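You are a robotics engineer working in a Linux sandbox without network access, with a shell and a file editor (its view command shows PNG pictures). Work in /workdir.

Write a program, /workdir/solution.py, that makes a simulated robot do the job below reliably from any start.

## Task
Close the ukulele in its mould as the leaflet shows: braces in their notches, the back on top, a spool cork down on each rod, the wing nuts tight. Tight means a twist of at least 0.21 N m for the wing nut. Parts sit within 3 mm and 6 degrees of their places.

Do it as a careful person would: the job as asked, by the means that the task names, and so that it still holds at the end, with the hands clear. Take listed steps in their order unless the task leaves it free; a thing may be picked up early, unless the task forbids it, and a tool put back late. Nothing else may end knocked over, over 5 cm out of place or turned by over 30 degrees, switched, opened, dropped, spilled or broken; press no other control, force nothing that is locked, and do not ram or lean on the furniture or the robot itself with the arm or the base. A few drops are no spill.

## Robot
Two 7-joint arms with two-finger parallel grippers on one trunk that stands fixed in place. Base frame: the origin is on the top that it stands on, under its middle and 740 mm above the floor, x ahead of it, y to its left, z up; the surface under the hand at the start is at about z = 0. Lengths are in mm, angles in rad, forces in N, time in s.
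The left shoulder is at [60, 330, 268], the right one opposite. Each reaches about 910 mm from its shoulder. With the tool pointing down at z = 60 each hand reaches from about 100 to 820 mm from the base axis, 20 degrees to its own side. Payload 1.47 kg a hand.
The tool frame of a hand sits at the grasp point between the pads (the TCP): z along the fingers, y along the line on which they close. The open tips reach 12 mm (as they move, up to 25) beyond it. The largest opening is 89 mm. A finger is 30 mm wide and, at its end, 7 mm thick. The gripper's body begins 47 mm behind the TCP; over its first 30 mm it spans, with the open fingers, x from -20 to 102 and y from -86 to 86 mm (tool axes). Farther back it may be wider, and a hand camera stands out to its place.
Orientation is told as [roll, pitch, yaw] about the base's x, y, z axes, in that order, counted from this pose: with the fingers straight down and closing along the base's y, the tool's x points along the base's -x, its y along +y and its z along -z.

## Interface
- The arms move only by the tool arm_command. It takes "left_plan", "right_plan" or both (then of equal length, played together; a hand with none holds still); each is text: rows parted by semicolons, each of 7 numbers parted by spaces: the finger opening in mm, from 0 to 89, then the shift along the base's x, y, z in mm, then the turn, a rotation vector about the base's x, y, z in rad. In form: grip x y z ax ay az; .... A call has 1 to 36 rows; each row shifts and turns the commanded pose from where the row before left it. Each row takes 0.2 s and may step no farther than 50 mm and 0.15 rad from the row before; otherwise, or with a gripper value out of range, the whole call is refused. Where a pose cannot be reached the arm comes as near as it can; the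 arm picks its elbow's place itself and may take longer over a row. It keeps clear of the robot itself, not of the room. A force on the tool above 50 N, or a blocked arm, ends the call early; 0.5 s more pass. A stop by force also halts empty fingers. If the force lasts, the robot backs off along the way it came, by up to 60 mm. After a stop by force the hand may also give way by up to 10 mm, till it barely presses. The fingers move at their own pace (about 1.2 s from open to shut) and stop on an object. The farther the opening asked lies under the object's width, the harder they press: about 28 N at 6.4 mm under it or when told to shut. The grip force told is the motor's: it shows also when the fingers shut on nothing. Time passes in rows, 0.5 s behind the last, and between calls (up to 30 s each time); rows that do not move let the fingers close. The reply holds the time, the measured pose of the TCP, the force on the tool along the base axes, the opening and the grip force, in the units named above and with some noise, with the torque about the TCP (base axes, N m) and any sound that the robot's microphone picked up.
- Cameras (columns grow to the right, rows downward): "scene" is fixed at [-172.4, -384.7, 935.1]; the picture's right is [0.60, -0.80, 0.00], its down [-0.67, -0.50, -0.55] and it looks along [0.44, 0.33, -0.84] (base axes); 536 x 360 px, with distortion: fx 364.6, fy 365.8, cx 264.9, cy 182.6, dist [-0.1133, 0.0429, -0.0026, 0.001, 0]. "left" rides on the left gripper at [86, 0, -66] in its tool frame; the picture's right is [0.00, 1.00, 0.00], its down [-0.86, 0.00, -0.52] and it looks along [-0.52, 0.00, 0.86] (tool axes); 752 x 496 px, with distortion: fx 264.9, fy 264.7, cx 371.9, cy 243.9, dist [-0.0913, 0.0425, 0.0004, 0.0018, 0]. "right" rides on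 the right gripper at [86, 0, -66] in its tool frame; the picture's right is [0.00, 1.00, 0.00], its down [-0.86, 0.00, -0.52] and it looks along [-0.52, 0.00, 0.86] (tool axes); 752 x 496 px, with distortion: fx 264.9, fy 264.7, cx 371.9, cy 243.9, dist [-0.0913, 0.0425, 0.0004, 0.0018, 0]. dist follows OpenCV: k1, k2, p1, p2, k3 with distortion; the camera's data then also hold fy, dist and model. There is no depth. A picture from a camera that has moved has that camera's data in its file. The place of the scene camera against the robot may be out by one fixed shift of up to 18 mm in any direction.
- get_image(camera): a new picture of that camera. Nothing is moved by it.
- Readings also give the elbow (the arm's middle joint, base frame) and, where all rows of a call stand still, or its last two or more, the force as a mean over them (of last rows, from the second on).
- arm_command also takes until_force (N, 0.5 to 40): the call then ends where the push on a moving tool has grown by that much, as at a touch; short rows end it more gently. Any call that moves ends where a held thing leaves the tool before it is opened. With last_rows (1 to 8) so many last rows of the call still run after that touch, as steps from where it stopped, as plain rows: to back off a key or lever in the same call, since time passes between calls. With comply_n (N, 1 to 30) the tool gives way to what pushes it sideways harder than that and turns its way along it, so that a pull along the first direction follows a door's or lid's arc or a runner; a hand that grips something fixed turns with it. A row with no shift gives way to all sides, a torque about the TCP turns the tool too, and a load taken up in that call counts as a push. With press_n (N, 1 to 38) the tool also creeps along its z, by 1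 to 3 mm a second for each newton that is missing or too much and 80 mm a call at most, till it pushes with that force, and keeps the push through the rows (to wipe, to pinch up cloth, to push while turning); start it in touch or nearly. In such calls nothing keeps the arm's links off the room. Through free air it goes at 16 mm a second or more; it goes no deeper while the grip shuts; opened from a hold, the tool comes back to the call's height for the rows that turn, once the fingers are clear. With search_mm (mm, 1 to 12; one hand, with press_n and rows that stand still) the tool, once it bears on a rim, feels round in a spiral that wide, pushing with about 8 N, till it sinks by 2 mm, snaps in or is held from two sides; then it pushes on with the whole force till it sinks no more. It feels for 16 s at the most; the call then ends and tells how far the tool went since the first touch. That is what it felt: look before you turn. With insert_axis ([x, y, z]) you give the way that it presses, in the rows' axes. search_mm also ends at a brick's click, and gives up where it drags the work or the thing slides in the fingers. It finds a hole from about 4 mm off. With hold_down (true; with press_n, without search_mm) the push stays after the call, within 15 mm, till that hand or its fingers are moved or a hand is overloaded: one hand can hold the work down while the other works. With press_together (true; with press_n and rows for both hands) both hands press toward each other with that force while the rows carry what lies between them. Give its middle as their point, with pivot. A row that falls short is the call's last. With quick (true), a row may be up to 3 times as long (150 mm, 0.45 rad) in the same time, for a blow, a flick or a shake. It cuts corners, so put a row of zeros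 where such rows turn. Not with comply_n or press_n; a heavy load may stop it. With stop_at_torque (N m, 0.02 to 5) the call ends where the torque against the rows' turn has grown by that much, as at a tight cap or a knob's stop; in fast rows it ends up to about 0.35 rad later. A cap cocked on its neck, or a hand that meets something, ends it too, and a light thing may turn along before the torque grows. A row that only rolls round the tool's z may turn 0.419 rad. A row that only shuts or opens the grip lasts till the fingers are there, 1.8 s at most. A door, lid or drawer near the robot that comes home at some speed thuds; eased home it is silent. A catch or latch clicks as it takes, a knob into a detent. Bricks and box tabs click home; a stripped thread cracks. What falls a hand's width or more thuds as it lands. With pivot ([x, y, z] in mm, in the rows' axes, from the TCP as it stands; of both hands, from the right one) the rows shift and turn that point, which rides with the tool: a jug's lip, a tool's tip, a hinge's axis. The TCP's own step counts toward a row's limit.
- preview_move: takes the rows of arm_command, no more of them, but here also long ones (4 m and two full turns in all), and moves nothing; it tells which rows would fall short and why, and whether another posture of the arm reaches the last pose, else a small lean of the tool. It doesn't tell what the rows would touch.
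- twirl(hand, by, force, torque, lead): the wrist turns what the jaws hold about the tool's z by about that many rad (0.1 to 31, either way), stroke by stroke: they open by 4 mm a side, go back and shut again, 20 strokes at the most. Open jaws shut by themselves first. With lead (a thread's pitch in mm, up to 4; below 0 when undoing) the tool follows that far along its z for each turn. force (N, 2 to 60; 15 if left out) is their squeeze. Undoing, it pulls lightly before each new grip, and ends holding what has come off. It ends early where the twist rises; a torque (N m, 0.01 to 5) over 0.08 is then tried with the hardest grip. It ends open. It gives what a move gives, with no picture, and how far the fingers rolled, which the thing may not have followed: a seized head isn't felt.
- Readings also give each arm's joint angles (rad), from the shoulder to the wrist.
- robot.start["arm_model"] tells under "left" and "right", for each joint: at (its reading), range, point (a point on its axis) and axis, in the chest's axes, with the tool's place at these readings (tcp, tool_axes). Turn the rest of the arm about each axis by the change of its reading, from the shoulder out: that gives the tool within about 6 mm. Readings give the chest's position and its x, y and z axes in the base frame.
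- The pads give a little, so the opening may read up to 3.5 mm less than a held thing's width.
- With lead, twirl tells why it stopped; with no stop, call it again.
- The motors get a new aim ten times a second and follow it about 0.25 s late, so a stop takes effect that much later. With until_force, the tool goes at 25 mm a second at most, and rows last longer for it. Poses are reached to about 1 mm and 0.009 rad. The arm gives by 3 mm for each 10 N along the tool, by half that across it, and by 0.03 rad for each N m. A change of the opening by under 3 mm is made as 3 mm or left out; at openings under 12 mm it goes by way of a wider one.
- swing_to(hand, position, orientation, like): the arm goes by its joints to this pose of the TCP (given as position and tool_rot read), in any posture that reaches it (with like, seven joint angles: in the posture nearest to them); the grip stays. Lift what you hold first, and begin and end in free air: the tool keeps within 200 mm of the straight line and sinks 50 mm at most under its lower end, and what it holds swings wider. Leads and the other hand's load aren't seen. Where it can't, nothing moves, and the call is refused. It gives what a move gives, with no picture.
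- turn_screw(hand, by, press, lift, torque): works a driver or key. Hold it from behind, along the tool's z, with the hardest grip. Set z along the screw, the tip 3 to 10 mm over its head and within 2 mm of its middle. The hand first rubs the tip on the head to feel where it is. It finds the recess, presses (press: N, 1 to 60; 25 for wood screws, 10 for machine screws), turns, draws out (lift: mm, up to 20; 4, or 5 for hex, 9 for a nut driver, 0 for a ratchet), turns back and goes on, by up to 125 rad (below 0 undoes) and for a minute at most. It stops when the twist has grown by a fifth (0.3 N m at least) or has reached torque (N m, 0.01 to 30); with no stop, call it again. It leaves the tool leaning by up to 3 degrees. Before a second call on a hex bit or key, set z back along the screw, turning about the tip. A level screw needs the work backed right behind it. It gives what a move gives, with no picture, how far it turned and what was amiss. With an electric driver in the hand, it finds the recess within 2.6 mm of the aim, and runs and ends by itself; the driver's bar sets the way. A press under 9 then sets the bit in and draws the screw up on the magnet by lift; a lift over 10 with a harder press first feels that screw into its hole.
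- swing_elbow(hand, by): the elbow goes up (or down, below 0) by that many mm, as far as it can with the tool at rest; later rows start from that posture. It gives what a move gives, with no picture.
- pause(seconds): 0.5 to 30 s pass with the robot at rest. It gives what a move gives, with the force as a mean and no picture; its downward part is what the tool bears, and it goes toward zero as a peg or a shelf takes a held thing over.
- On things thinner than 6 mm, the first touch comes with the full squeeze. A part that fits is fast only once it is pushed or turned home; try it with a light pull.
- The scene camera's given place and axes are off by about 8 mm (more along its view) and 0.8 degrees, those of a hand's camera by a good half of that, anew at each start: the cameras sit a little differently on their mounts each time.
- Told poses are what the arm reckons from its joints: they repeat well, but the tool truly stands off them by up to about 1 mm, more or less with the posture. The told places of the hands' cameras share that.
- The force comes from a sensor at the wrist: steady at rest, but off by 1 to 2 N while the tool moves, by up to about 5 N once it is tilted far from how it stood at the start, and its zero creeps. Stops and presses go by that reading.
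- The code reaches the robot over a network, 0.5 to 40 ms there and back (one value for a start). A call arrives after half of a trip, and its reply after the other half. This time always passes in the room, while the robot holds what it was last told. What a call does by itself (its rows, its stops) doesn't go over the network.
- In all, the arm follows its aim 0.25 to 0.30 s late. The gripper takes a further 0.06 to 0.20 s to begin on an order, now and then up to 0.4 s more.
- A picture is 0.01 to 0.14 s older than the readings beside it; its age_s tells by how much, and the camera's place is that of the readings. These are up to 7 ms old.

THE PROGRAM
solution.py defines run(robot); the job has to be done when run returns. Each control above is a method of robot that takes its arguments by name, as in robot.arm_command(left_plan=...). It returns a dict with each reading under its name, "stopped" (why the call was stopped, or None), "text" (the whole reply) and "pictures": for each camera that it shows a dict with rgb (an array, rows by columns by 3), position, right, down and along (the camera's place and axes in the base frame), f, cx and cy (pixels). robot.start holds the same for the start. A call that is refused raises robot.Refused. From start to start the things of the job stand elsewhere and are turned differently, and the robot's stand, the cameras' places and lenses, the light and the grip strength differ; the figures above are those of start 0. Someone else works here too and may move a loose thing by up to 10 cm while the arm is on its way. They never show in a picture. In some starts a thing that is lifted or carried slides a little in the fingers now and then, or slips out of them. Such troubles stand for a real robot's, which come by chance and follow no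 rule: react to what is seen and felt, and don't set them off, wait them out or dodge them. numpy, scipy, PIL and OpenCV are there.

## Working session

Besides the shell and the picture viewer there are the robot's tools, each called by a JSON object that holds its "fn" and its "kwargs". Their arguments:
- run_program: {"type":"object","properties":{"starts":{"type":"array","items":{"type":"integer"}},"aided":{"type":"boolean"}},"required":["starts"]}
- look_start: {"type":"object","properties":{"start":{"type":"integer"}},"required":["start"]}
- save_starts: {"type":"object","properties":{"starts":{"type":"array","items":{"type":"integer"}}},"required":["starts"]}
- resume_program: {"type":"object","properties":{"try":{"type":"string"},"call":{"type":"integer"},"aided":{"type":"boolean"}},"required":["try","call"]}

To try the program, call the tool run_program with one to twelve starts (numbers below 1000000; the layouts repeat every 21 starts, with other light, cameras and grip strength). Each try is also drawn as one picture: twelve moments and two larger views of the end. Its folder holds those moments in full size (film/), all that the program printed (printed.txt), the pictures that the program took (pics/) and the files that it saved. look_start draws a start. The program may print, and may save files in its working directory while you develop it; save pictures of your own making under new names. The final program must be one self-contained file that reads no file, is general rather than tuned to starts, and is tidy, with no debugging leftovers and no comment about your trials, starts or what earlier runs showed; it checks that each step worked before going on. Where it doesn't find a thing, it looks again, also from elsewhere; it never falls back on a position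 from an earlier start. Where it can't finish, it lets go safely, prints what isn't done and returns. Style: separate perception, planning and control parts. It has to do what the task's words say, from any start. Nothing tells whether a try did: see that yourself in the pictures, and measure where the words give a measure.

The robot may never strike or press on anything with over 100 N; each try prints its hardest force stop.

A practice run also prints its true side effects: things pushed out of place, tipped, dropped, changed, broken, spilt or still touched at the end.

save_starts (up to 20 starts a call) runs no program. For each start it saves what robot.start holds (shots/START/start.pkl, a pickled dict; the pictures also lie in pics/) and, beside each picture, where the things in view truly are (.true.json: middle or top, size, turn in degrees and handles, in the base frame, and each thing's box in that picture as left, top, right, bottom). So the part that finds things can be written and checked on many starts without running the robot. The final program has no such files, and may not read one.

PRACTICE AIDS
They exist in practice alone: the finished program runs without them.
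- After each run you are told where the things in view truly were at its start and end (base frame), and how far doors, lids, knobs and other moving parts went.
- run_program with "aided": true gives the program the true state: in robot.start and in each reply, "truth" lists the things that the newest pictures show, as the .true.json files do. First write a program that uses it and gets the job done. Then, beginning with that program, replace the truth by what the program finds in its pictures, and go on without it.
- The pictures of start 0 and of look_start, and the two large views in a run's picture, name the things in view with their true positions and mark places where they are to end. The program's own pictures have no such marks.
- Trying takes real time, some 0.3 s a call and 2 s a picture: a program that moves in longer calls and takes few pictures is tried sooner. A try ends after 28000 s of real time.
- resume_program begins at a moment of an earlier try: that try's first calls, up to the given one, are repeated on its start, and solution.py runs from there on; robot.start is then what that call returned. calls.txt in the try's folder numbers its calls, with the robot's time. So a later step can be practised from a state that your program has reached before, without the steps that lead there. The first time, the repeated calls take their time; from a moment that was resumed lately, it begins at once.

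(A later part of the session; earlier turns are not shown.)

```bash
cd /workdir && cat src/66_moves.py src/70_hand.py
```

```text
# ======================================================================================
# Planning: moves of parts
# ======================================================================================

@dataclass(eq=False)
class Reach:
    """A pose of an arm's tool, the shift from there to where it comes in, and its posture at that point."""
    arm: Arm
    pose: np.ndarray
    approach: np.ndarray
    joints: np.ndarray
    cost: float


@dataclass(eq=False)
class Delivery:
    """Where a held part goes: into a seat, down on the bench as the part `laid`, or to the other hand's move."""
    reach: Reach
    cost: float
    seat: Seat = None
    laid: Part = None
    passed: 'Move' = None


@dataclass(eq=False)
class Move:
    """Taking a part and delivering it."""
    part: Part
    grasp: Grasp
    reach: Reach
    delivery: Delivery
    cost: float


def cheapest(options, work_out, patience, most=200):
    """Works out options, each with its least cost, from the cheapest on, till some have worked."""
    found = []
    for least, option in sorted(options, key=lambda option: option[0])[:most]:
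        if not np.isfinite(least) or len(found) >= patience or any(least > result.cost for result in found):
            break
        result = work_out(least, option)
        if result is not None:
            found.append(result)
    return min(found, key=lambda result: result.cost, default=None)


def remembered(method):
    """Makes a planner work each answer out only once."""
    def recall(self, *arguments):
        if (method, arguments) not in self.memory:
            self.memory[method, arguments] = method(self, *arguments)
        return self.memory[method, arguments]
    return recall


class Planner:
    """Chooses the hand, the grasp and the postures that bring a part toward one of the open seats."""

    RELAY_COST = 3.0

    def __init__(self, movers, mould, floor, seats, on_mat, shunned):
        self.movers, self.mould, self.floor, self.seats, self.shunned = movers, mould, floor, seats, shunned
        self.space, self.on_mat = movers[0].space, on_mat
        self.fixed = np.unique(np.vstack([mover.others for mover in movers]), axis=0)
        self.depots = self.open_spots()
        self.memory = {}

    def open_spots(self):
        """Frames on the mat, well apart, with much room round them, and a cost for each."""
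        spots = around(place(self.mould), 450, 10).at(0).reshape(-1, 3)
        spots = spots[self.on_mat(spots) & (spots[:, 0] > 60)]
        room, high_room = self.space.clearance(spots + Z), self.space.clearance(spots + 60 * Z)
        from_robot = np.min([norm(spots[:, :2] - foot[:2]) - radius for foot, radius in
                             [(CAMERA_POST[0], 130)] + [(mover.arm.points[0], 260) for mover in self.movers]], 0)
        costs = (np.maximum(55 - room, 0) / 25 + np.maximum(120 - high_room, 0) / 60 + np.maximum(-from_robot, 0) / 40
                 + norm(spots - place(self.mould)) / 1000)
        kept = []
        for i in np.argsort(np.where(room > 32, costs, np.inf))[:1500]:
            if room[i] > 32 and len(kept) < 24 and all(norm(spots[i] - spots[j]) > 40 for j in kept):
                kept.append(i)
        return [(costs[i], pose(spots[i]) @ turn(Z, yaw)) for i in kept for yaw in np.radians(range(0, 360, 30))]

    def tightness(self, poses, opening, blades=True):
        """A cost for little room round the tool at each pose; infinite where there is none."""
        balls, gap = tool_balls(opening), self.movers[0].tool_gap
        body = balls[balls[:, 3] > BLADE]
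        middles = body[:, :3] @ transposed(poses[:, :3, :3]) + poses[:, None, :3, 3]
        body = np.minimum(gap(poses, body), ball_gaps(middles, body[:, 3], self.fixed[:, :3], self.fixed[:, 3]) - 6)
        tips = gap(poses, balls[balls[:, 3] <= BLADE]) if blades else 5
        cost = np.interp(body, (-2, 6, 25), (5, 1.5, 0)) + np.interp(tips, (0.3, 1.5, 4), (2, 0.7, 0))
        return np.where((body > -2) & (tips > 0.3), cost, np.inf)

    def distrust(self, mover, poses):
        """A cost for each pose that is like one at which this arm has failed before."""
        cost = np.zeros(len(poses))
        for tried in self.shunned:
            near = norm(poses[:, :3, 3] - place(tried.pose)) < 25
            alike = (poses[:, :3, :3] * tried.pose[:3, :3]).sum((1, 2)) > 1 + 2 * math.cos(0.2)
            cost += (tried.arm is mover.arm) * near * (0.3 + 1.5 * alike)
        return cost

    def reach(self, mover, T, balls, cost, roll=0.0):
        """The best way for an arm to come straight down to a pose, or None."""
        hovers = np.array([90, 130, 180, 240, 300])
        gaps = np.minimum(mover.tool_gap(np.array([shift(z=z) @ T for z in hovers]), balls), 26)
        for hover in sorted({hovers[gaps.argmax()], hovers[0]}, reverse=True):
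            path = [shift(z=z) @ T for z in np.linspace(hover, 0, 2 + hover // 60)]
            postures, costs = mover.postures(path, balls[:len(OPEN_TOOL)], roll)
            if len(costs):
                costs = costs + 0.05 * mover.travel(mover.joints, postures) + (26 - gaps[hovers == hover][0]) / 10
                return Reach(mover.arm, T, hover * Z, postures[costs.argmin()], cost + costs.min())
        return None

    @remembered
    def into_seat(self, mover, kind, grasp):
        """The best seat for a part in that grasp. Over a nut's seat the tool needs room to turn."""
        rolls = np.linspace(0, NUT_ROLL, 9) if kind is NUT else np.zeros(1)
        options = []
        for seat in self.seats:
            for yaw in seat.yaws if seat.kind is kind else ():
                T = self.mould @ seat.pose @ turn(Z, yaw) @ grasp.tool
                poses = np.array([shift(z=-12 * (kind is NUT)) @ T @ turn(Z, roll) for roll in rolls])
                cost = self.tightness(poses, (BY_THE_HUB if kind is NUT else grasp).opening, blades=kind is not NUT).max()
                far = max(norm(place(T) - mover.arm.points[0]) - 450, 0)
                options.append((cost + far / 300 + self.distrust(mover, T[None])[0], (seat, T)))

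        def work_out(cost, option):
            reach = self.reach(mover, option[1], laden_balls(kind, grasp, grasp.width), cost, rolls[-1])
            return reach and Delivery(reach, reach.cost, seat=option[0])

        return cheapest(options, work_out, 8)

    @remembered
    def from_depot(self, kind, rest, index, relays):
        return self.move(Part(kind, self.depots[index][1] @ kind.rests[rest], rest), relays, patience=2)

    @remembered
    def onto_bench(self, mover, kind, rest, grasp, relays, side):
        """The best open spot to put a part down on, from which it can go on with so many more relays.

        It is better not carried over the mould, but left on the side (of y) that it comes from."""
        touching, rest = landing(kind, rest, grasp)
        outline = part_balls(Part(kind, kind.rests[rest]))[:, :3] * (1, 1, 0)
        costs, frames = (np.array(column) for column in zip(*self.depots))
        room = self.space.clearance(outline @ transposed(frames[:, :3, :3]) + frames[:, None, :3, 3]).min(1)
        poses = frames @ touching @ grasp.tool
        wrist = norm((poses[:, :3, 3] - 200 * poses[:, :3, 2] - mover.arm.points[0])[:, :2])
        costs = (costs + np.where(room > 15, np.maximum(35 - room, 0) / 20, np.inf) + abs(wrist - 380) / 250
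                 + self.tightness(poses, grasp.opening) + self.distrust(mover, poses)
                 + 0.6 * (side * (frames[:, 1, 3] - place(self.mould)[1]) < 0))

        def work_out(cost, index):
            reach = self.reach(mover, poses[index], laden_balls(kind, grasp, grasp.width), cost)
            onward = reach and self.from_depot(kind, rest, index, relays)
            return onward and Delivery(reach, reach.cost / 2 + onward.cost + self.RELAY_COST, laid=onward.part)

        return cheapest(zip(costs, range(len(costs))), work_out, 3, 60)

    @remembered
    def to_other_hand(self, mover, kind, grasp):
        """Where both hands can meet, each leaning away from the other, to pass a brace on."""
        other = self.movers[mover is self.movers[0]]
        balls, options = laden_balls(kind, grasp, grasp.width), []
        for spot, yaw, taken in itertools.product(corners((220, 300, 380), range(-160, 161, 80), (140, 210, 290)),
                                                  (0, math.pi), receiving_grasps(kind, grasp)):
            for roll in np.radians((45, 135, 225, 315)):
                T = pose(spot) @ turn(Z, yaw) @ turn(X, roll)
                ways = [(T @ g.tool)[:3, 2] * (1, np.sign(m.arm.points[0, 1]), 1) for g, m in ((grasp, mover), (taken, other))]
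                if np.max(ways, 0)[1:].max() < 0:
                    cost = spot[2] / 200 + abs(spot[1]) / 200 + np.maximum(60 - self.space.clearance(spot * (1, 1, 0)), 0) / 60
                    options.append((cost, (T, taken)))

        def work_out(cost, option):
            T, taken = option
            if min(mover.tool_gap(T @ grasp.tool, balls), mover.tool_gap(T @ taken.tool, OPEN_TOOL)) < 30:
                return None
            postures, costs = mover.postures([T @ grasp.tool], balls, margin=25)
            if not len(costs):
                return None
            offer = Reach(mover.arm, T @ grasp.tool, np.zeros(3), postures[0], cost + costs[0])
            beside = Mover(other.arm, other.joints, self.space, mover.arm.all_balls(offer.joints, tool_balls(grasp.width)))
            postures, costs = beside.postures([T @ taken.tool @ shift(z=-z) for z in (80, 40, 0)],
                                              tool_balls(taken.opening), margin=4)
            onward = len(costs) and self.onto_bench(other, kind, UPRIGHT, taken, 0, 0)
            if not onward:
                return None
            reach = Reach(other.arm, T @ taken.tool, -80 * (T @ taken.tool)[:3, 2], postures[0], costs[0])
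            passed = Move(Part(kind, T), taken, reach, onward, reach.cost + onward.cost)
            return Delivery(offer, offer.cost + passed.cost, passed=passed)

        return cheapest(options, work_out, 3)

    def deliver(self, mover, part, grasp, relays):
        """The best delivery for a part in a grasp; with relays it is put down so many times on its way."""
        if not relays:
            return self.into_seat(mover, part.kind, grasp)
        if relays == 1 and grasp.use == 'pass':
            return self.to_other_hand(mover, part.kind, grasp)
        side = np.sign(place(part.pose)[1] - place(self.mould)[1])
        return self.onto_bench(mover, part.kind, part.rest, grasp, relays - 1, side)

    def move(self, part, relays, patience=5):
        """The best move for a part, with so many relays, or None."""
        uses = ({'seat'} if not relays else {'stand', 'pass'} if relays == 1 and part.rest else {'seat', 'carry', 'pass'})
        grasps = [grasp for grasp in grasps_of(part.kind, part.rest) if grasp.use in uses]
        yaws = np.radians(range(0, 360, 15)) if part.kind is SPOOL and part.rest == UPRIGHT else [0]
        options = []
        for opening in {grasp.opening for grasp in grasps}:
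            group = [(grasp, yaw) for grasp in grasps if grasp.opening == opening for yaw in yaws]
            poses = np.array([part.pose @ turn(Z, yaw) @ grasp.tool for grasp, yaw in group])
            costs = self.tightness(poses, opening)
            options += [(grasp.cost + cost, (mover, grasp, T)) for mover in self.movers
                        for (grasp, _), T, cost in zip(group, poses, costs + self.distrust(mover, poses))
                        if norm(place(T) - 200 * T[:3, 2] - mover.arm.points[0]) < 760]

        def work_out(cost, option):
            mover, grasp, T = option
            reach = self.reach(mover, T, laden_balls(part.kind, grasp, grasp.opening), cost)
            delivery = reach and self.deliver(mover, part, grasp, relays)
            return delivery and Move(part, grasp, reach, delivery, reach.cost + delivery.cost)

        return cheapest(options, work_out, 2 if relays else patience)

    def can_slide(self, part, way):
        """Whether nothing stands in the way of a part that slides by a shift of its spot's frame."""
        flat = part_balls(Part(part.kind, part.kind.rests[part.rest]))[:, :3] * (1, 1, 0)
        swept = np.vstack([flat + share * way for share in np.linspace(0, 1, 20)])
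        swept = carry(part.spot, swept[(abs(swept) > abs(flat).max(0) + 10).any(1)] + 2 * Z)
        from_robot = ball_gaps(swept, np.zeros(len(swept)), self.fixed[:, :3], self.fixed[:, 3]) if len(swept) else np.inf
        return bool(from_robot > 10 and (self.on_mat(swept) & (self.space.clearance(swept) > 2.5)).all())

    def drag(self, part, relays):
        """The best way to drag a part to where it can go on with so many more relays, or None."""
        (ways, grasps), balls, options = drags_of(part.kind, part.rest), tool_balls(0), []
        for way in ways:
            offset = part.spot[:3, :3] @ way * (1, 1, 0)
            there = Part(part.kind, shift(*offset) @ part.pose, part.rest)
            onward = self.can_slide(part, way) and self.move(there, relays, patience=2)
            for grasp in grasps if onward else ():
                poses = np.array([shift(*share * offset) @ part.pose @ grasp.tool for share in np.linspace(0, 1, 15)])
                tips = np.vstack([carry(T, balls[balls[:, 3] == 0, :3]) for T in poses])
                if (tips[:, 2] > self.floor.height(tips) + 1.5).all():
                    cost = grasp.cost + onward.cost + norm(way) / 150 + self.tightness(shift(z=4) @ poses, 0).max()
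                    options += [(cost + self.distrust(mover, poses[:1])[0], (mover, grasp, poses, there))
                                for mover in self.movers]

        def work_out(cost, option):
            mover, grasp, poses, there = option
            hover = 90 * Z
            path = [shift(*hover) @ poses[0], *poses[::7], shift(*hover) @ poses[-1]]
            postures, costs = mover.postures(path, balls)
            if not len(costs):
                return None
            start, end = (Reach(mover.arm, T, hover, postures[0], costs[0]) for T in (poses[0], poses[-1]))
            return Move(part, grasp, start, Delivery(end, cost, laid=there), cost + costs[0] + self.RELAY_COST / 2)

        return cheapest(options, work_out, 4)

    def best_move(self, parts):
        """The cheapest move for any of the parts, or None. More relays are tried only if that is dear."""
        best = None
        for relays, part in itertools.product(range(3), parts):
            if best is None or best.cost > 2.5 + (self.RELAY_COST + 2) * relays:
                moves = [best, self.move(part, relays), relays and self.drag(part, relays - 1)]
                best = min(filter(None, moves), key=lambda move: move.cost, default=None)
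        return best


# ======================================================================================
# Control: one hand
# ======================================================================================

class Trouble(Exception):
    """A step went otherwise than planned."""


class Refusal(Trouble):
    """The robot would not do what it was told, and nothing moved."""


class Hand:
    """One arm with its gripper and its camera. A held part has its pose in the tool frame."""

    def __init__(self, robot, name, readings):
        self.robot, self.name, self.readings = robot, name, readings
        chest = pose(readings['chest position'], np.array(readings['chest axes']).T)
        self.arm = Arm(readings['arm_model'][name], chest, mirrored=name == 'left')
        self.camera = Camera()
        self.told_aim = self.told_pose
        self.grip = FULLY_OPEN
        self.held = self.grasp = None

    def reading(self, name):
        return np.array(self.readings[f'{self.name}_{name}'])

    @property
    def told_pose(self):
        roll, pitch, yaw = self.reading('tool_rot')
        return tool_pose(self.reading('position'), yaw, pitch, roll)

    @property
    def pose(self):
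        return self.camera.frame @ self.told_pose

    @property
    def aim(self):
        """The pose that the arm was last told to take; the next rows count from there."""
        return self.camera.frame @ self.told_aim

    @property
    def joints(self):
        return self.reading('joint angles')

    @property
    def opening(self):
        return float(self.reading('opening'))

    @property
    def tool_balls(self):
        return np.vstack([tool_balls(self.opening)] + ([part_balls(self.held)] if self.held else []))

    @property
    def balls(self):
        return self.arm.all_balls(self.joints, self.tool_balls)

    def call(self, control, **arguments):
        """Runs one of the robot's controls; gives why it was stopped, or None."""
        try:
            self.readings.update(getattr(self.robot, control)(**arguments))
        except self.robot.Refused as refusal:
            raise Refusal(f'{control} was refused: {refusal}') from refusal
        return self.readings['stopped']

    def check_hold(self):
        if self.held and self.opening < 1.5:
            raise Trouble(f'the {self.held.kind.name} has slipped out')

    def play(self, rows, **options):
        """Plays rows, each a shift and a rotation vector; gives why that was stopped, or None."""
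        plan = '; '.join(' '.join(f'{value:.5f}' for value in (self.grip, *row)) for row in rows)
        stopped = self.call('arm_command', **{self.name + '_plan': plan}, **options)
        path, reached = [self.told_aim], self.told_pose
        for step in map(twist, np.repeat(rows, 20, 0) / 20):
            path.append(pose(place(path[-1]) + place(step), step[:3, :3] @ path[-1][:3, :3]))
        if stopped and 'until_force' in options:
            self.told_aim = min(path, key=lambda T: norm(place(T) - place(reached)))
        else:
            self.told_aim = reached if stopped or 'press_n' in options else path[-1]
        if not is_like(self.told_aim, reached, 8, 0.1):
            self.told_aim = reached
        self.check_hold()
        return stopped

        if opening != self.grip:
            self.grip = opening
            self.play(np.zeros((1, 6)))

    def glide(self, *targets, step=30.0, turn_step=0.12, **options):
        """Moves along straight lines, so many mm and rad a row; gives why it was stopped, or None."""
        rows = []
        for start, target in zip((self.aim,) + targets, targets):
            offset, rotation = difference(start, target)
            count = min(36 // len(targets), 1 + int(max(norm(offset) / step, norm(rotation) / turn_step)))
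            rows += [np.r_[offset, rotation] / count] * count
        return self.play(rows, **options)

    def move_to(self, target, step=30.0):
        """Glides to a pose that has to be reached."""
        stopped = self.glide(target, step=step)
        if stopped or not is_like(self.pose, target, 4, 0.05):
            raise Trouble(f'the {self.name} hand fell short: {stopped}')

    def withdraw(self, offset):
        """Shifts the tool into freer air, as far as the arm can."""
        if self.glide(shift(*offset) @ self.aim):
            raise Trouble(f'the {self.name} hand was stopped: {self.readings["stopped"]}')

    def feel_down(self, target, above, below, step, force):
        """Lowers the tool from above a pose to below it, until it touches; gives how far above it came to rest."""
        self.glide(shift(z=above) @ target, shift(z=-below) @ target, step=step, until_force=force)
        return place(self.pose)[2] - place(target)[2]

    def mean(self, name, count=1):
        """A reading at rest, as the mean of several."""
        values = []
        for _ in range(count):
            self.play(np.zeros((1, 6)))
            values.append(self.reading(name))
        return np.mean(values, 0)

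    def swing(self, joints):
        T = self.arm.forward(joints)
        angles = Rotation.from_matrix((T @ POINTING_DOWN)[:3, :3]).as_euler('xyz')
        stopped = self.call('swing_to', hand=self.name, position=place(T).tolist(), orientation=angles.tolist(),
                            like=joints.tolist())
        self.told_aim = T if is_like(T, self.told_pose, 3, 0.03) and not stopped else self.told_pose
        self.check_hold()
        if stopped:
            raise Trouble(f'the {self.name} arm was stopped: {stopped}')

    def picture(self, other_balls):
        data = self.robot.get_image(camera=self.name)['pictures'][self.name]
        own_balls = self.balls[:len(ARM_BALLS)][self.arm.ball_links < 5]
        return Picture(data, self.camera, self.told_pose, self.opening, np.vstack([CAMERA_POST, own_balls, other_balls]))
```

```bash
cd /workdir && cat src/75_rig.py
```

```text
# ======================================================================================
# Control: both arms, and looking around
# ======================================================================================

class Rig:
    """Moves the two arms over the bench and keeps what their cameras have found."""

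    def __init__(self, robot):
        readings = dict(robot.start)
        self.hands = [Hand(robot, name, readings) for name in ('right', 'left')]
        self.rng = np.random.default_rng(0)
        self.start_balls = np.vstack([hand.balls for hand in self.hands])
        self.bench = self.blank_bench()
        self.mould = None
        self.parts = []
        self.lost = []
        self.surveys = 0
        self.space = None
        self.update_space()

    def blank_bench(self):
        return Bench([hand.arm.points[0] for hand in self.hands], self.start_balls)

    def update_space(self):
        self.space = Space(self.bench.grid, self.bench.heights(self.mould, self.parts))

    def other(self, hand):
        return self.hands[hand is self.hands[0]]

    def hand_of(self, reach):
        return self.hands[reach.arm is self.hands[1].arm]

    def mover(self, hand):
        return Mover(hand.arm, hand.joints, self.space, self.other(hand).balls)

    def lone_mover(self, hand):
        """A mover that counts on the other arm to make way."""
        return Mover(hand.arm, hand.joints, self.space, self.other(hand).balls[:len(ARM_BALLS)][:FIXED_BALLS])

    def swing(self, hand, joints):
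        """Swings an arm along a free route, and finds another if it strays; tells whether it got there."""
        def follows(q):
            hand.swing(q)
            return abs(hand.joints - q).max() < 0.3

        for caution in range(4):
            route = self.mover(hand).route(hand.joints, joints, hand.tool_balls, self.rng, caution)
            try:
                if route is None or all(map(follows, route)):
                    return route is not None
            except Refusal:
                continue
        return False

    def make_way(self, hand, balls, wanted):
        """Draws an arm in, so that it keeps the wanted gap to some balls if it can."""
        def gap(q):
            own = hand.arm.all_balls(q, hand.tool_balls)[FIXED_BALLS:]
            return min(wanted, ball_gaps(own[:, :3], own[:, 3], balls[:, :3], balls[:, 3]))

        present = gap(hand.joints)
        if present >= wanted:
            return
        mover = self.mover(hand)
        options = [q for q in waiting_postures(mover) if mover.gap(q, hand.tool_balls) > 35 and gap(q) > present + 5]
        options.sort(key=lambda q: abs(q[0]) / 2 + mover.travel(hand.joints, q) / 4 - gap(q) / 20)
        for q in options[:4]:
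            if self.swing(hand, q):
                return

    def go(self, hand, joints, approach=np.zeros(3)):
        """Brings an arm into a posture; the other arm makes way for it and for its approach from there."""
        balls = hand.arm.all_balls(joints, hand.tool_balls)[FIXED_BALLS:]
        needed = [balls, balls - (*approach, 0)]
        self.make_way(self.other(hand), np.vstack(needed), 70)
        if self.swing(hand, joints):
            return
        on_the_way = [hand.arm.all_balls(q, hand.tool_balls) for q in np.linspace(hand.joints, joints, 6)]
        self.make_way(self.other(hand), np.vstack(needed + on_the_way), 200)
        if not self.swing(hand, joints):
            raise Trouble(f'no way for the {hand.name} arm')

    def back_out(self, hand):
        """Lifts a hand that is down among the things."""
        mover = self.mover(hand)
        for height in range(0, 200, 15):
            if mover.tool_gap(shift(z=height) @ hand.pose, hand.tool_balls) > 25 and place(hand.pose)[2] + height > 100:
                break
        if height:
            hand.glide(shift(z=height) @ hand.pose, step=10, until_force=15)

    def look(self, hand):
        return hand.picture(self.other(hand).balls)

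    def view(self, hands, target, eye, yaw):
        """Pictures a target from about the given eye, with the first hand that suits; None if none can."""
        best = None
        for rank, hand in enumerate(hands):
            mover, balls = self.lone_mover(hand), hand.tool_balls
            for cost, T in sorted(views_of(target, eye, yaw), key=lambda view: view[0]):
                if best and best[0] < cost + rank + 0.5:
                    break
                if mover.tool_gap(T, balls) > 30:
                    postures, costs = mover.postures([T], balls, margin=25)
                    costs = costs + cost + rank + 0.15 * mover.travel(hand.joints, postures)
                    if len(costs) and (not best or costs.min() < best[0]):
                        best = costs.min(), hand, postures[costs.argmin()]
        if not best:
            return None
        _, hand, joints = best
        try:
            self.go(hand, joints)
        except Trouble:
            return None
        return self.look(hand)

    def chart(self, picture, pictures):
        if picture is not None:
            pictures.append(picture)
            self.bench.carve(picture)
            self.update_space()

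    def find_the_mould(self):
        """First pictures from high up, along the bench until one shows the mould."""
        pictures = []
        for hand in self.hands:
            hand.withdraw(max(0, TALLEST + 70 - place(hand.pose)[2]) * Z)
        for turn_of, y in enumerate((-130, 150, -400, 450, 100, 650)):
            hand = self.hands[turn_of % 2]
            picture = self.view([hand], (300, y, 0), (300, y, 450), 0)
            if picture is not None and not hand.camera.mat_colour.any():
                learn_mat_colour(hand.camera, [picture])
            self.chart(picture, pictures)
            self.mould = find_mould(pictures[-2:]) if turn_of else None
            if self.mould is not None and self.confirm_mould(pictures):
                return pictures
        raise Trouble('the mould is not to be seen')

    def confirm_mould(self, pictures):
        """Finds the mould again from right above, since a far view can mistake its place."""
        for _ in range(3):
            guess = place(self.mould)
            self.chart(self.view(self.nearer_first(guess), guess, guess + (-30, 0, 430), 0), pictures)
            self.mould = find_mould(pictures[-1:])
            if self.mould is None or norm(place(self.mould) - guess) < 25:
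                break
        return self.mould is not None

    def nearer_first(self, target):
        return self.hands[::1 if target[1] < 40 else -1]

    def survey(self):
        """Pictures of the bench all round the mould."""
        pictures = []
        for target, eye, yaw in survey_plan(self.mould, self.surveys):
            self.chart(self.view(self.nearer_first(target), target, eye, yaw), pictures)
        self.surveys += 1
        return pictures

    def calibrate(self, pictures):
        """Looks at the mould from all sides to learn how each camera sits, then draws the map anew."""
        reckoned = {}
        for hand in self.hands[::-1]:
            for yaw in np.radians((90, 0, -90, 180)):
                self.chart(self.view([hand], place(self.mould), place(self.mould) + (-30, 0, 300), yaw), pictures)
            own = [picture for picture in pictures if picture.camera is hand.camera]
            learn_mat_colour(hand.camera, own)
            reckoned[hand] = calibrate(hand.camera, own, self.mould)
        nearest = reckoned[min(self.hands, key=lambda hand: norm(hand.arm.points[0] - place(self.mould)))]
        self.mould = shift(z=-place(nearest)[2]) @ nearest
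        for hand in self.hands:
            hand.camera.frame = shift(*place(self.mould) - place(reckoned[hand]))
        if np.median([agreement(MOULD, picture, self.mould) for picture in pictures[-8:]]) < 0.45:
            raise Trouble('the pictures do not agree on where the mould is')
        self.bench = self.blank_bench()
        for picture in pictures:
            self.bench.carve(picture)

    def on_mat(self, points):
        return within(self.bench.mat_outline()[:, :2], points[:, :2])

    @property
    def floor(self):
        tops = [(convex_outline(part.points), 4) for part in self.parts if part.kind is BRACE_REST]
        tops += [(convex_outline(carry(self.mould, BOARD)), BOARD_TOP)]
        for kind, outline in ((BACK, body_line(4, 2.5)), (SPOOL, circle(19, 9))):
            lids = [carry(part.pose, outline) for part in self.parts if part.kind is kind and place(part.pose)[2] > RIM]
            tops += [(lid, round(lid[0, 2], 1)) for lid in lids]
        return Floor(tops)

    def take_stock(self, kind, pictures, grid):
        """Adds the missing parts of a kind that the pictures show; a nut may also lie on the mould."""
        def missing(like):
            return sum(part.kind is like for part in self.parts) < like.count

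        before, floor = len(self.parts), self.floor
        for level in sorted({0} | {top for _, top in floor.tops if kind is NUT and top >= BOARD_TOP}):
            for part in find_parts(kind, pictures, grid, floor, level) if kind in BRACES or missing(kind) else ():
                if (missing(part.kind) and self.on_mat(place(part.pose)[None])[0]
                        and not any(overlaps(other, part) for other in self.parts)):
                    self.parts.append(part)
                    self.bench.take_out(part, pictures)
        self.update_space()
        return len(self.parts) > before

    def add(self, part):
        self.parts.append(part)
        self.update_space()

    def remove(self, part):
        self.parts.remove(part)
        self.update_space()

    def lose(self, part):
        self.remove(part)
        self.lost.append((part.kind, place(part.spot)))

    def sight(self, part, pictures):
        """Moves a known part to where new pictures show it; tells whether it is still about there."""
        pictures = [picture for picture in pictures if shows_enough(picture, part)]
        seen = seen_again(part, pictures, self.floor) if pictures else part
        if seen is None:
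            self.lose(part)
            return False
        part.pose, part.rest, part.belief = seen.pose, seen.rest, seen.belief
        self.update_space()
        return True

    def look_for(self, kind, near=None):
        """Looks for a missing part round where it was last, or all over the bench; tells whether it is found."""
        if near is None:
            return self.take_stock(kind, self.survey(), self.work_area)
        pictures, first = [], self.rng.uniform(0, 2 * math.pi)
        for yaw in first + np.arange(4) * math.pi / 2:
            eye = near * (1, 1, 0) + carry(turn(Z, yaw), (80, 0, 320))
            self.chart(self.view(self.nearer_first(near), near, eye, yaw), pictures)
            if len(pictures) > 1 and self.take_stock(kind, pictures, around(near, 280, 2)):
                return True
        return False

    @property
    def work_area(self):
        y = place(self.mould)[1]
        return Grid((-60, y - 520), (760, y + 480), 2)

    def explore(self):
        pictures = self.find_the_mould()
        pictures += self.survey()
        self.calibrate(pictures)
        for kind in (BRACE_REST, BRACES[0], BACK, SPOOL, NUT):
            self.take_stock(kind, pictures, self.work_area)
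```

```bash
cd /workdir && cat src/77_handling.py src/80_job.py
```

```text
# ======================================================================================
# Control: taking parts and putting them down
# ======================================================================================

def close_on(hand, part, grasp):
    """Shuts the fingers on a part; they centre it and square it to the pads."""
    planned = inverse(grasp.tool)
    x, _, z = place(inverse(hand.pose) @ part.pose) - place(planned)
    hand.set_grip(0)
    least, most = max(grasp.width - 2.5, 1.5), grasp.width + 2
    if part.kind is NUT and part.rest != UPRIGHT:  # it may turn as the fingers shut
        least, most = 10 if grasp.use == 'stand' else 1.5, 36
    if not least < hand.opening < most:
        hand.set_grip(max(grasp.opening, round(hand.opening + 6)))
        raise Trouble(f'the fingers missed the {part.kind.name}')
    hand.held, hand.grasp = Part(part.kind, shift(x, 0, z) @ planned, part.rest), grasp


def let_go(hand):
    hand.held = None
    hand.set_grip(max(hand.grasp.opening, round(hand.opening + 9)))


def look_at_held(rig, hand):
    """Learns from a picture how the part sits in the fingers; these hide a nut."""
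    if hand.held.kind is not NUT:
        seen = in_fingers(hand.held, rig.look(hand))
        if seen.belief > 0.55:
            hand.held = seen


def come_down(rig, hand, move):
    """Lowers the tool to a part, after a look from above and one from close by; tells whether it got there.

    It stays up if the part has gone, or if that lies so differently that the move is better planned anew."""
    part, grasp, reach = move.part, move.grasp, move.reach
    on_spot, rest = inverse(part.spot) @ reach.pose, part.rest
    hand.set_grip(grasp.opening)
    rig.go(hand, reach.joints, reach.approach)
    pictures = [rig.look(hand)]
    hand.move_to(shift(z=42) @ reach.pose)
    if not rig.sight(part, pictures + [rig.look(hand)]):
        return False
    target = part.spot @ on_spot
    suits = is_like(target, reach.pose, 12, 0.35) if part.examined else part.rest == rest and is_like(target, reach.pose, 4, 0.15)
    part.examined = not suits
    if suits and hand.feel_down(target, 24, grasp.sink, step=2.5 if grasp.sink else 5, force=3 if grasp.sink else 4) > 4:
        raise Trouble(f'something is in the way at the {part.kind.name}')
    return suits


def pick(rig, hand, move):
    """Takes a part and lifts it; tells whether it lay as planned."""
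    part, grasp = move.part, move.grasp
    if not come_down(rig, hand, move):
        return False
    if hand.readings['stopped']:
        hand.withdraw((0.3 + (finger_reach(grasp.opening) - finger_reach(grasp.width)) * hand.pose[2, 2]) * Z)
    close_on(hand, part, grasp)
    rig.remove(part)
    hand.withdraw(move.reach.approach)
    look_at_held(rig, hand)
    return True


def drag(rig, hand, move):
    """Presses the shut fingers lightly on a part and draws it along; the next look shows how far it came."""
    part, laid = move.part, move.delivery.laid
    way, planned = place(move.delivery.reach.pose) - place(move.reach.pose), part.spot
    if not come_down(rig, hand, move):
        return
    if not hand.readings['stopped']:
        raise Trouble(f'the fingers missed the {part.kind.name}')
    moved = part.spot @ inverse(planned)
    hand.glide(shift(*moved[:3, :3] @ way) @ hand.aim, step=min(6, norm(way) / 10), press_n=4, insert_axis=[0, 0, -1])
    rig.remove(part)
    rig.add(replace(laid, pose=moved @ laid.pose))
    hand.withdraw(move.delivery.reach.approach)


def tool_for(hand, goal, height):
    """The tool's pose that has the held part so far above its goal."""
    return shift(z=height) @ goal @ inverse(hand.held.pose)


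def lay(rig, hand, delivery):
    """Puts the held part down on the bench."""
    reach = delivery.reach
    rig.go(hand, reach.joints, reach.approach)
    hand.move_to(shift(z=30) @ reach.pose)
    hand.feel_down(reach.pose, 12, 6, step=2.5, force=2.5)
    let_go(hand)
    rig.add(replace(delivery.laid))
    hand.withdraw(reach.approach)


def pass_on(rig, hand, delivery):
    """Holds a part out to the other hand, which takes it."""
    move, other = delivery.passed, rig.other(hand)
    other.set_grip(move.grasp.opening)
    rig.go(hand, delivery.reach.joints)
    look_at_held(rig, hand)
    hand.move_to(tool_for(hand, move.part.pose, 0))
    if not rig.swing(other, move.reach.joints):
        raise Trouble(f'no way for the {other.name} arm')
    hand.check_hold()
    offered = replace(hand.held, pose=hand.pose @ hand.held.pose, rest=move.part.rest)
    target = offered.pose @ move.grasp.tool
    try:
        if other.glide(target @ shift(z=-30), target, step=5, until_force=5):
            raise Trouble('the hands are in the way of each other')
        close_on(other, offered, move.grasp)
    except Trouble:
        other.glide(target @ shift(z=-80))
        raise
    let_go(hand)
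    hand.withdraw(-80 * hand.aim[:3, 2])


def come_over_seat(rig, hand, delivery):
    """Brings the held part over its seat; gives the pose that it is to have there."""
    reach, seat = delivery.reach, delivery.seat
    goal = reach.pose @ inverse(hand.grasp.tool)
    rig.go(hand, reach.joints, reach.approach)
    hand.move_to(tool_for(hand, goal, seat.entry + 25))
    look_at_held(rig, hand)
    return goal


def lower_onto(hand, goal, entry, force):
    """Lowers the held part toward its goal until it touches; gives how far above the goal that is."""
    return hand.feel_down(tool_for(hand, goal, 0), entry + 3, 4, step=2.5, force=force)


def asides_for(kind):
    """The small shifts to try in turn when a part meets an edge. The pads leave a brace unsure along its length."""
    if kind in BRACES:
        return np.array([(0, 0, 0), (0.9, 0, 0), (-0.9, 0, 0), (1.8, 0, 0), (-1.8, 0, 0), (0, 0.8, 0), (0, -0.8, 0),
                         (2.7, 0, 0), (-2.7, 0, 0)])
    return np.vstack([np.zeros(3), circle(1.2, count=3 if kind is SPOOL else 6)])


def insert(rig, hand, delivery):
    """Lowers the held part into its seat; where it meets an edge, it feels for the way in."""
    seat, goal = delivery.seat, come_over_seat(rig, hand, delivery)
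    for aside in asides_for(seat.kind):
        aim = goal @ shift(*aside)
        high = lower_onto(hand, aim, seat.entry, 3.5)
        if seat.kind is SPOOL and abs(high - seat.entry) < 6:
            hand.play(np.zeros((3, 6)), press_n=9, search_mm=5, insert_axis=[0, 0, -1])
            high = place(hand.pose @ hand.held.pose)[2] - place(goal)[2]
        elif 1.5 < high < seat.entry - 6:
            high = hand.feel_down(tool_for(hand, aim, 0), high, 4, step=1.5, force=7)
        if abs(high) < 2.5:
            break
        hand.move_to(tool_for(hand, aim, max(seat.entry, high) + 4))
    else:
        raise Trouble(f'the {seat.kind.name} does not go into its place')
    let_go(hand)
    seat.part, seat.done = Part(seat.kind, goal), True
    rig.add(seat.part)
    hand.withdraw(delivery.reach.approach)
    if seat.kind is not SPOOL and in_seat(seat.part, rig.look(hand)) < 0.3:
        recheck(rig, seat)


def recheck(rig, seat):
    """A part that was felt to go home doesn't show there: its seat is open again if it shows somewhere else."""
    rig.remove(seat.part)
    if rig.look_for(seat.kind, place(seat.part.pose)) and any(part.kind is seat.kind for part in rig.parts):
        seat.part, seat.done = None, False
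        raise Trouble(f'the {seat.kind.name} has not stayed in its place')
    rig.add(seat.part)


# ======================================================================================
# Control: the wing nuts
# ======================================================================================

THREAD_PITCH = 1.0
NUT_TRAVEL = 6.0  # from the rod's tip down to the spool
TIGHT = 0.44  # N m, well over the least twist that counts
NUT_STIFFNESS = 0.9  # N m for each rad that a nut turns after it has met its spool


def screw_rows(angle):
    """Rows that turn the tool clockwise, as seen from above, and follow the thread."""
    count = 1 + int(abs(angle) / 0.4)
    return np.tile((0, 0, -THREAD_PITCH * angle / (2 * math.pi), 0, 0, -angle), (count, 1)) / count


def thread_holds(hand):
    """Pulls lightly at a nut: the hand does not rise if the thread has taken it."""
    start, height = hand.aim, place(hand.pose)[2]
    hand.glide(shift(z=height + 3 - place(start)[2]) @ start)
    risen = place(hand.pose)[2] - height
    hand.glide(shift(z=height - place(start)[2]) @ start)
    return risen < 1.2


def start_nut(rig, hand, delivery):
    """Sets the held nut on its rod and gives it half a turn, till the thread holds it."""
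    goal = come_over_seat(rig, hand, delivery)
    for aside in (0, 1.5, -1.5):
        aim = goal @ shift(aside)
        high = lower_onto(hand, aim, 0, 3)
        if not -3 < high < 6:
            break
        hand.play(np.vstack([(0, 0, -0.8, 0, 0, 0), screw_rows(math.pi)]))
        if thread_holds(hand):
            hand.held = None
            delivery.seat.part = Part(NUT, shift(z=-NUT_TRAVEL) @ goal)
            rig.add(delivery.seat.part)
            return
        hand.withdraw(6 * Z)
        hand.play(screw_rows(-math.pi))
    raise Trouble('the wing nut does not take on its thread')


def tighten(hand, room, zero):
    """Turns a gripped nut on in small steps, by so many rad at most; tells whether it is tight."""
    while True:
        felt = hand.reading('ft_torque')[2] - zero
        if felt > TIGHT - 0.08:
            felt = hand.mean('ft_torque', 4)[2] - zero
        if felt > TIGHT or room < 0.03:
            return felt > TIGHT
        angle = min(room, np.clip((TIGHT + 0.02 - felt) / NUT_STIFFNESS, 0.04, 0.2))
        hand.play(screw_rows(angle))
        room -= angle


def run_down(hand, start):
    """Turns a started nut down by its hub, half a turn at a time from the tool's pose start on, till it is tight.

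    Tells whether there is a nut on the rod."""
    def turned():
        return NUT_ROLL / 2 - wrap(heading(hand.aim) - heading(start) + NUT_ROLL / 2)

    for _ in range(18):
        hand.set_grip(BY_THE_HUB.opening)
        back = np.r_[place(start) - place(hand.aim), 0, 0, min(turned(), math.pi)]
        hand.play(np.tile(back / 9, (9, 1)))
        zero = hand.reading('ft_torque')[2]
        hand.set_grip(0)
        if 4 < hand.opening < 8:
            return False
        if not 10 < hand.opening < 35:
            raise Trouble('the fingers missed the hub of the wing nut')
        before = hand.pose
        while turned() < math.pi - 0.02 and hand.play(screw_rows(math.pi - turned()), stop_at_torque=0.12):
            if tighten(hand, min(1.0, NUT_ROLL - turned()), zero):
                return True
        if hand.pose[:3, 0] @ before[:3, 0] < -0.98:  # the nut's axis lies midway between the ends of a half turn
            start = shift(*((place(before) + place(hand.pose)) / 2 - place(start))[:2] / 2) @ start
    raise Trouble('the wing nut does not get tight')


def screw_on(rig, hand, delivery):
    """Screws the held nut onto its rod, or goes on with one that is there."""
    seat, reach = delivery.seat, delivery.reach
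    start = pose(place(rig.mould @ seat.pose @ shift(z=-NUT_TRAVEL) @ BY_THE_HUB.tool), reach.pose[:3, :3])
    if hand.held:
        start_nut(rig, hand, delivery)
    else:
        hand.set_grip(BY_THE_HUB.opening)
        rig.go(hand, reach.joints, reach.approach)
        hand.move_to(shift(z=35) @ start)
        if hand.feel_down(start, 20, 0, step=4, force=4) > 2:
            raise Trouble('something is in the way at the rod')
    seat.done = run_down(hand, start)
    if seat.done:
        seat.part.pose = hand.pose @ inverse(BY_THE_HUB.tool)
        rig.update_space()
    else:
        rig.lose(seat.part)
        seat.part = None
    hand.set_grip(BY_THE_HUB.opening)
    hand.withdraw(reach.approach)


# ======================================================================================
# Control: the job
# ======================================================================================

class Job:
    """Fills the seats step by step. Each move is planned anew from what is known at that time."""

    PATIENCE = 30  # so many moves in a row that fill no seat end the job

    def __init__(self, robot):
        self.rig = Rig(robot)
        self.steps = seats_by_step()
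        self.shunned = []

    def planner(self, seats):
        rig = self.rig
        return Planner([rig.lone_mover(hand) for hand in rig.hands], rig.mould, rig.floor, seats, rig.on_mat,
                       self.shunned)

    def loose_parts(self, seats):
        seated = [seat.part for step in self.steps for seat in step]
        return [part for part in self.rig.parts if part not in seated and any(seat.kind is part.kind for seat in seats)]

    def attempt(self, action, plan):
        """Carries out a move or a delivery; its pose is shunned from now on if that goes wrong."""
        try:
            return action(self.rig, self.rig.hand_of(plan.reach), plan)
        except Trouble:
            self.shunned.append(plan.reach)
            raise

    def deliver(self, delivery):
        if delivery.passed:
            self.attempt(pass_on, delivery)
            self.deliver(delivery.passed.delivery)
        else:
            self.attempt(lay if delivery.laid else screw_on if delivery.seat.kind is NUT else insert, delivery)

    def note_nuts_on_rods(self, seats):
        """A nut that slipped out may have come to stand on its rod."""
        for seat, part in itertools.product(seats, self.loose_parts(seats)):
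            if seat.kind is NUT and part.rest == UPRIGHT and norm(place(part.pose) - place(self.rig.mould @ seat.pose)) < 8:
                seat.part = part

    def advance(self, seats):
        """One move toward filling one of the seats."""
        self.note_nuts_on_rods(seats)
        started = [seat for seat in seats if seat.part]
        if started:
            planner = self.planner(started)
            deliveries = [planner.into_seat(mover, NUT, BY_THE_HUB) for mover in planner.movers]
            if not any(deliveries):
                raise Trouble('the wing nut is out of reach')
            self.deliver(min(filter(None, deliveries), key=lambda delivery: delivery.cost))
            return
        move = self.planner(seats).best_move(self.loose_parts(seats))
        if move is None:
            self.search(seats[0].kind)
        elif move.grasp.use == 'drag':
            self.attempt(drag, move)
        elif self.attempt(pick, move):
            self.deliver(move.delivery)

    def search(self, kind):
        """Looks over the whole bench, for parts that are missing and for more room round the others."""
        if not self.rig.look_for(kind):
            raise Trouble(f'no {kind.name} that can be taken is to be seen')

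    def put_away(self, hand):
        planner = self.planner([seat for step in self.steps for seat in step if not seat.done])
        mover = planner.movers[hand is self.rig.hands[1]]
        for relays in range(3):
            delivery = planner.onto_bench(mover, hand.held.kind, hand.held.rest, hand.grasp, relays, 0)
            if delivery:
                self.attempt(lay, delivery)
                return
        raise Trouble(f'there is no place to put the {hand.held.kind.name} down')

    def tidy_up(self):
        """Brings the hands into free air, and puts down what they still hold."""
        rig = self.rig
        for hand in rig.hands:
            if hand.held:
                hand.call('pause', seconds=1)
            if hand.held and hand.opening < 1.5:
                rig.lost.append((hand.held.kind, place(hand.pose) * (1, 1, 0)))
                hand.held = None
            if not hand.held and hand.grip == 0:
                hand.set_grip(BY_THE_HUB.opening)
            rig.back_out(hand)
        for hand in rig.hands:
            if hand.held:
                self.put_away(hand)

    def work(self):
        moves = 0
        for step in self.steps:
            while seats := [seat for seat in step if not seat.done]:
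                if moves > self.PATIENCE:
                    raise Trouble(f'no {seats[0].kind.name} gets into its place')
                try:
                    self.tidy_up()
                    while self.rig.lost:
                        self.rig.look_for(*self.rig.lost.pop())
                    self.advance(seats)
                except Trouble as trouble:
                    print(f'Trying again: {trouble}')
                moves = 0 if any(seat.done for seat in seats) else moves + 1

    def retire(self):
        self.tidy_up()
        over_mould = np.array([(*place(self.rig.mould)[:2], z, 160) for z in (100, 300)])
        for hand in self.rig.hands:
            self.rig.make_way(hand, over_mould, 30)


def run(robot):
    job = Job(robot)
    try:
        job.rig.explore()
        try:
            job.work()
        finally:
            job.retire()
    except Trouble as trouble:
        print(f'Giving up: {trouble}')
    left = [seat.kind.name for step in job.steps for seat in step if not seat.done]
    print('Not in place: ' + ', '.join(left) if left else 'The ukulele is closed and clamped.')
```

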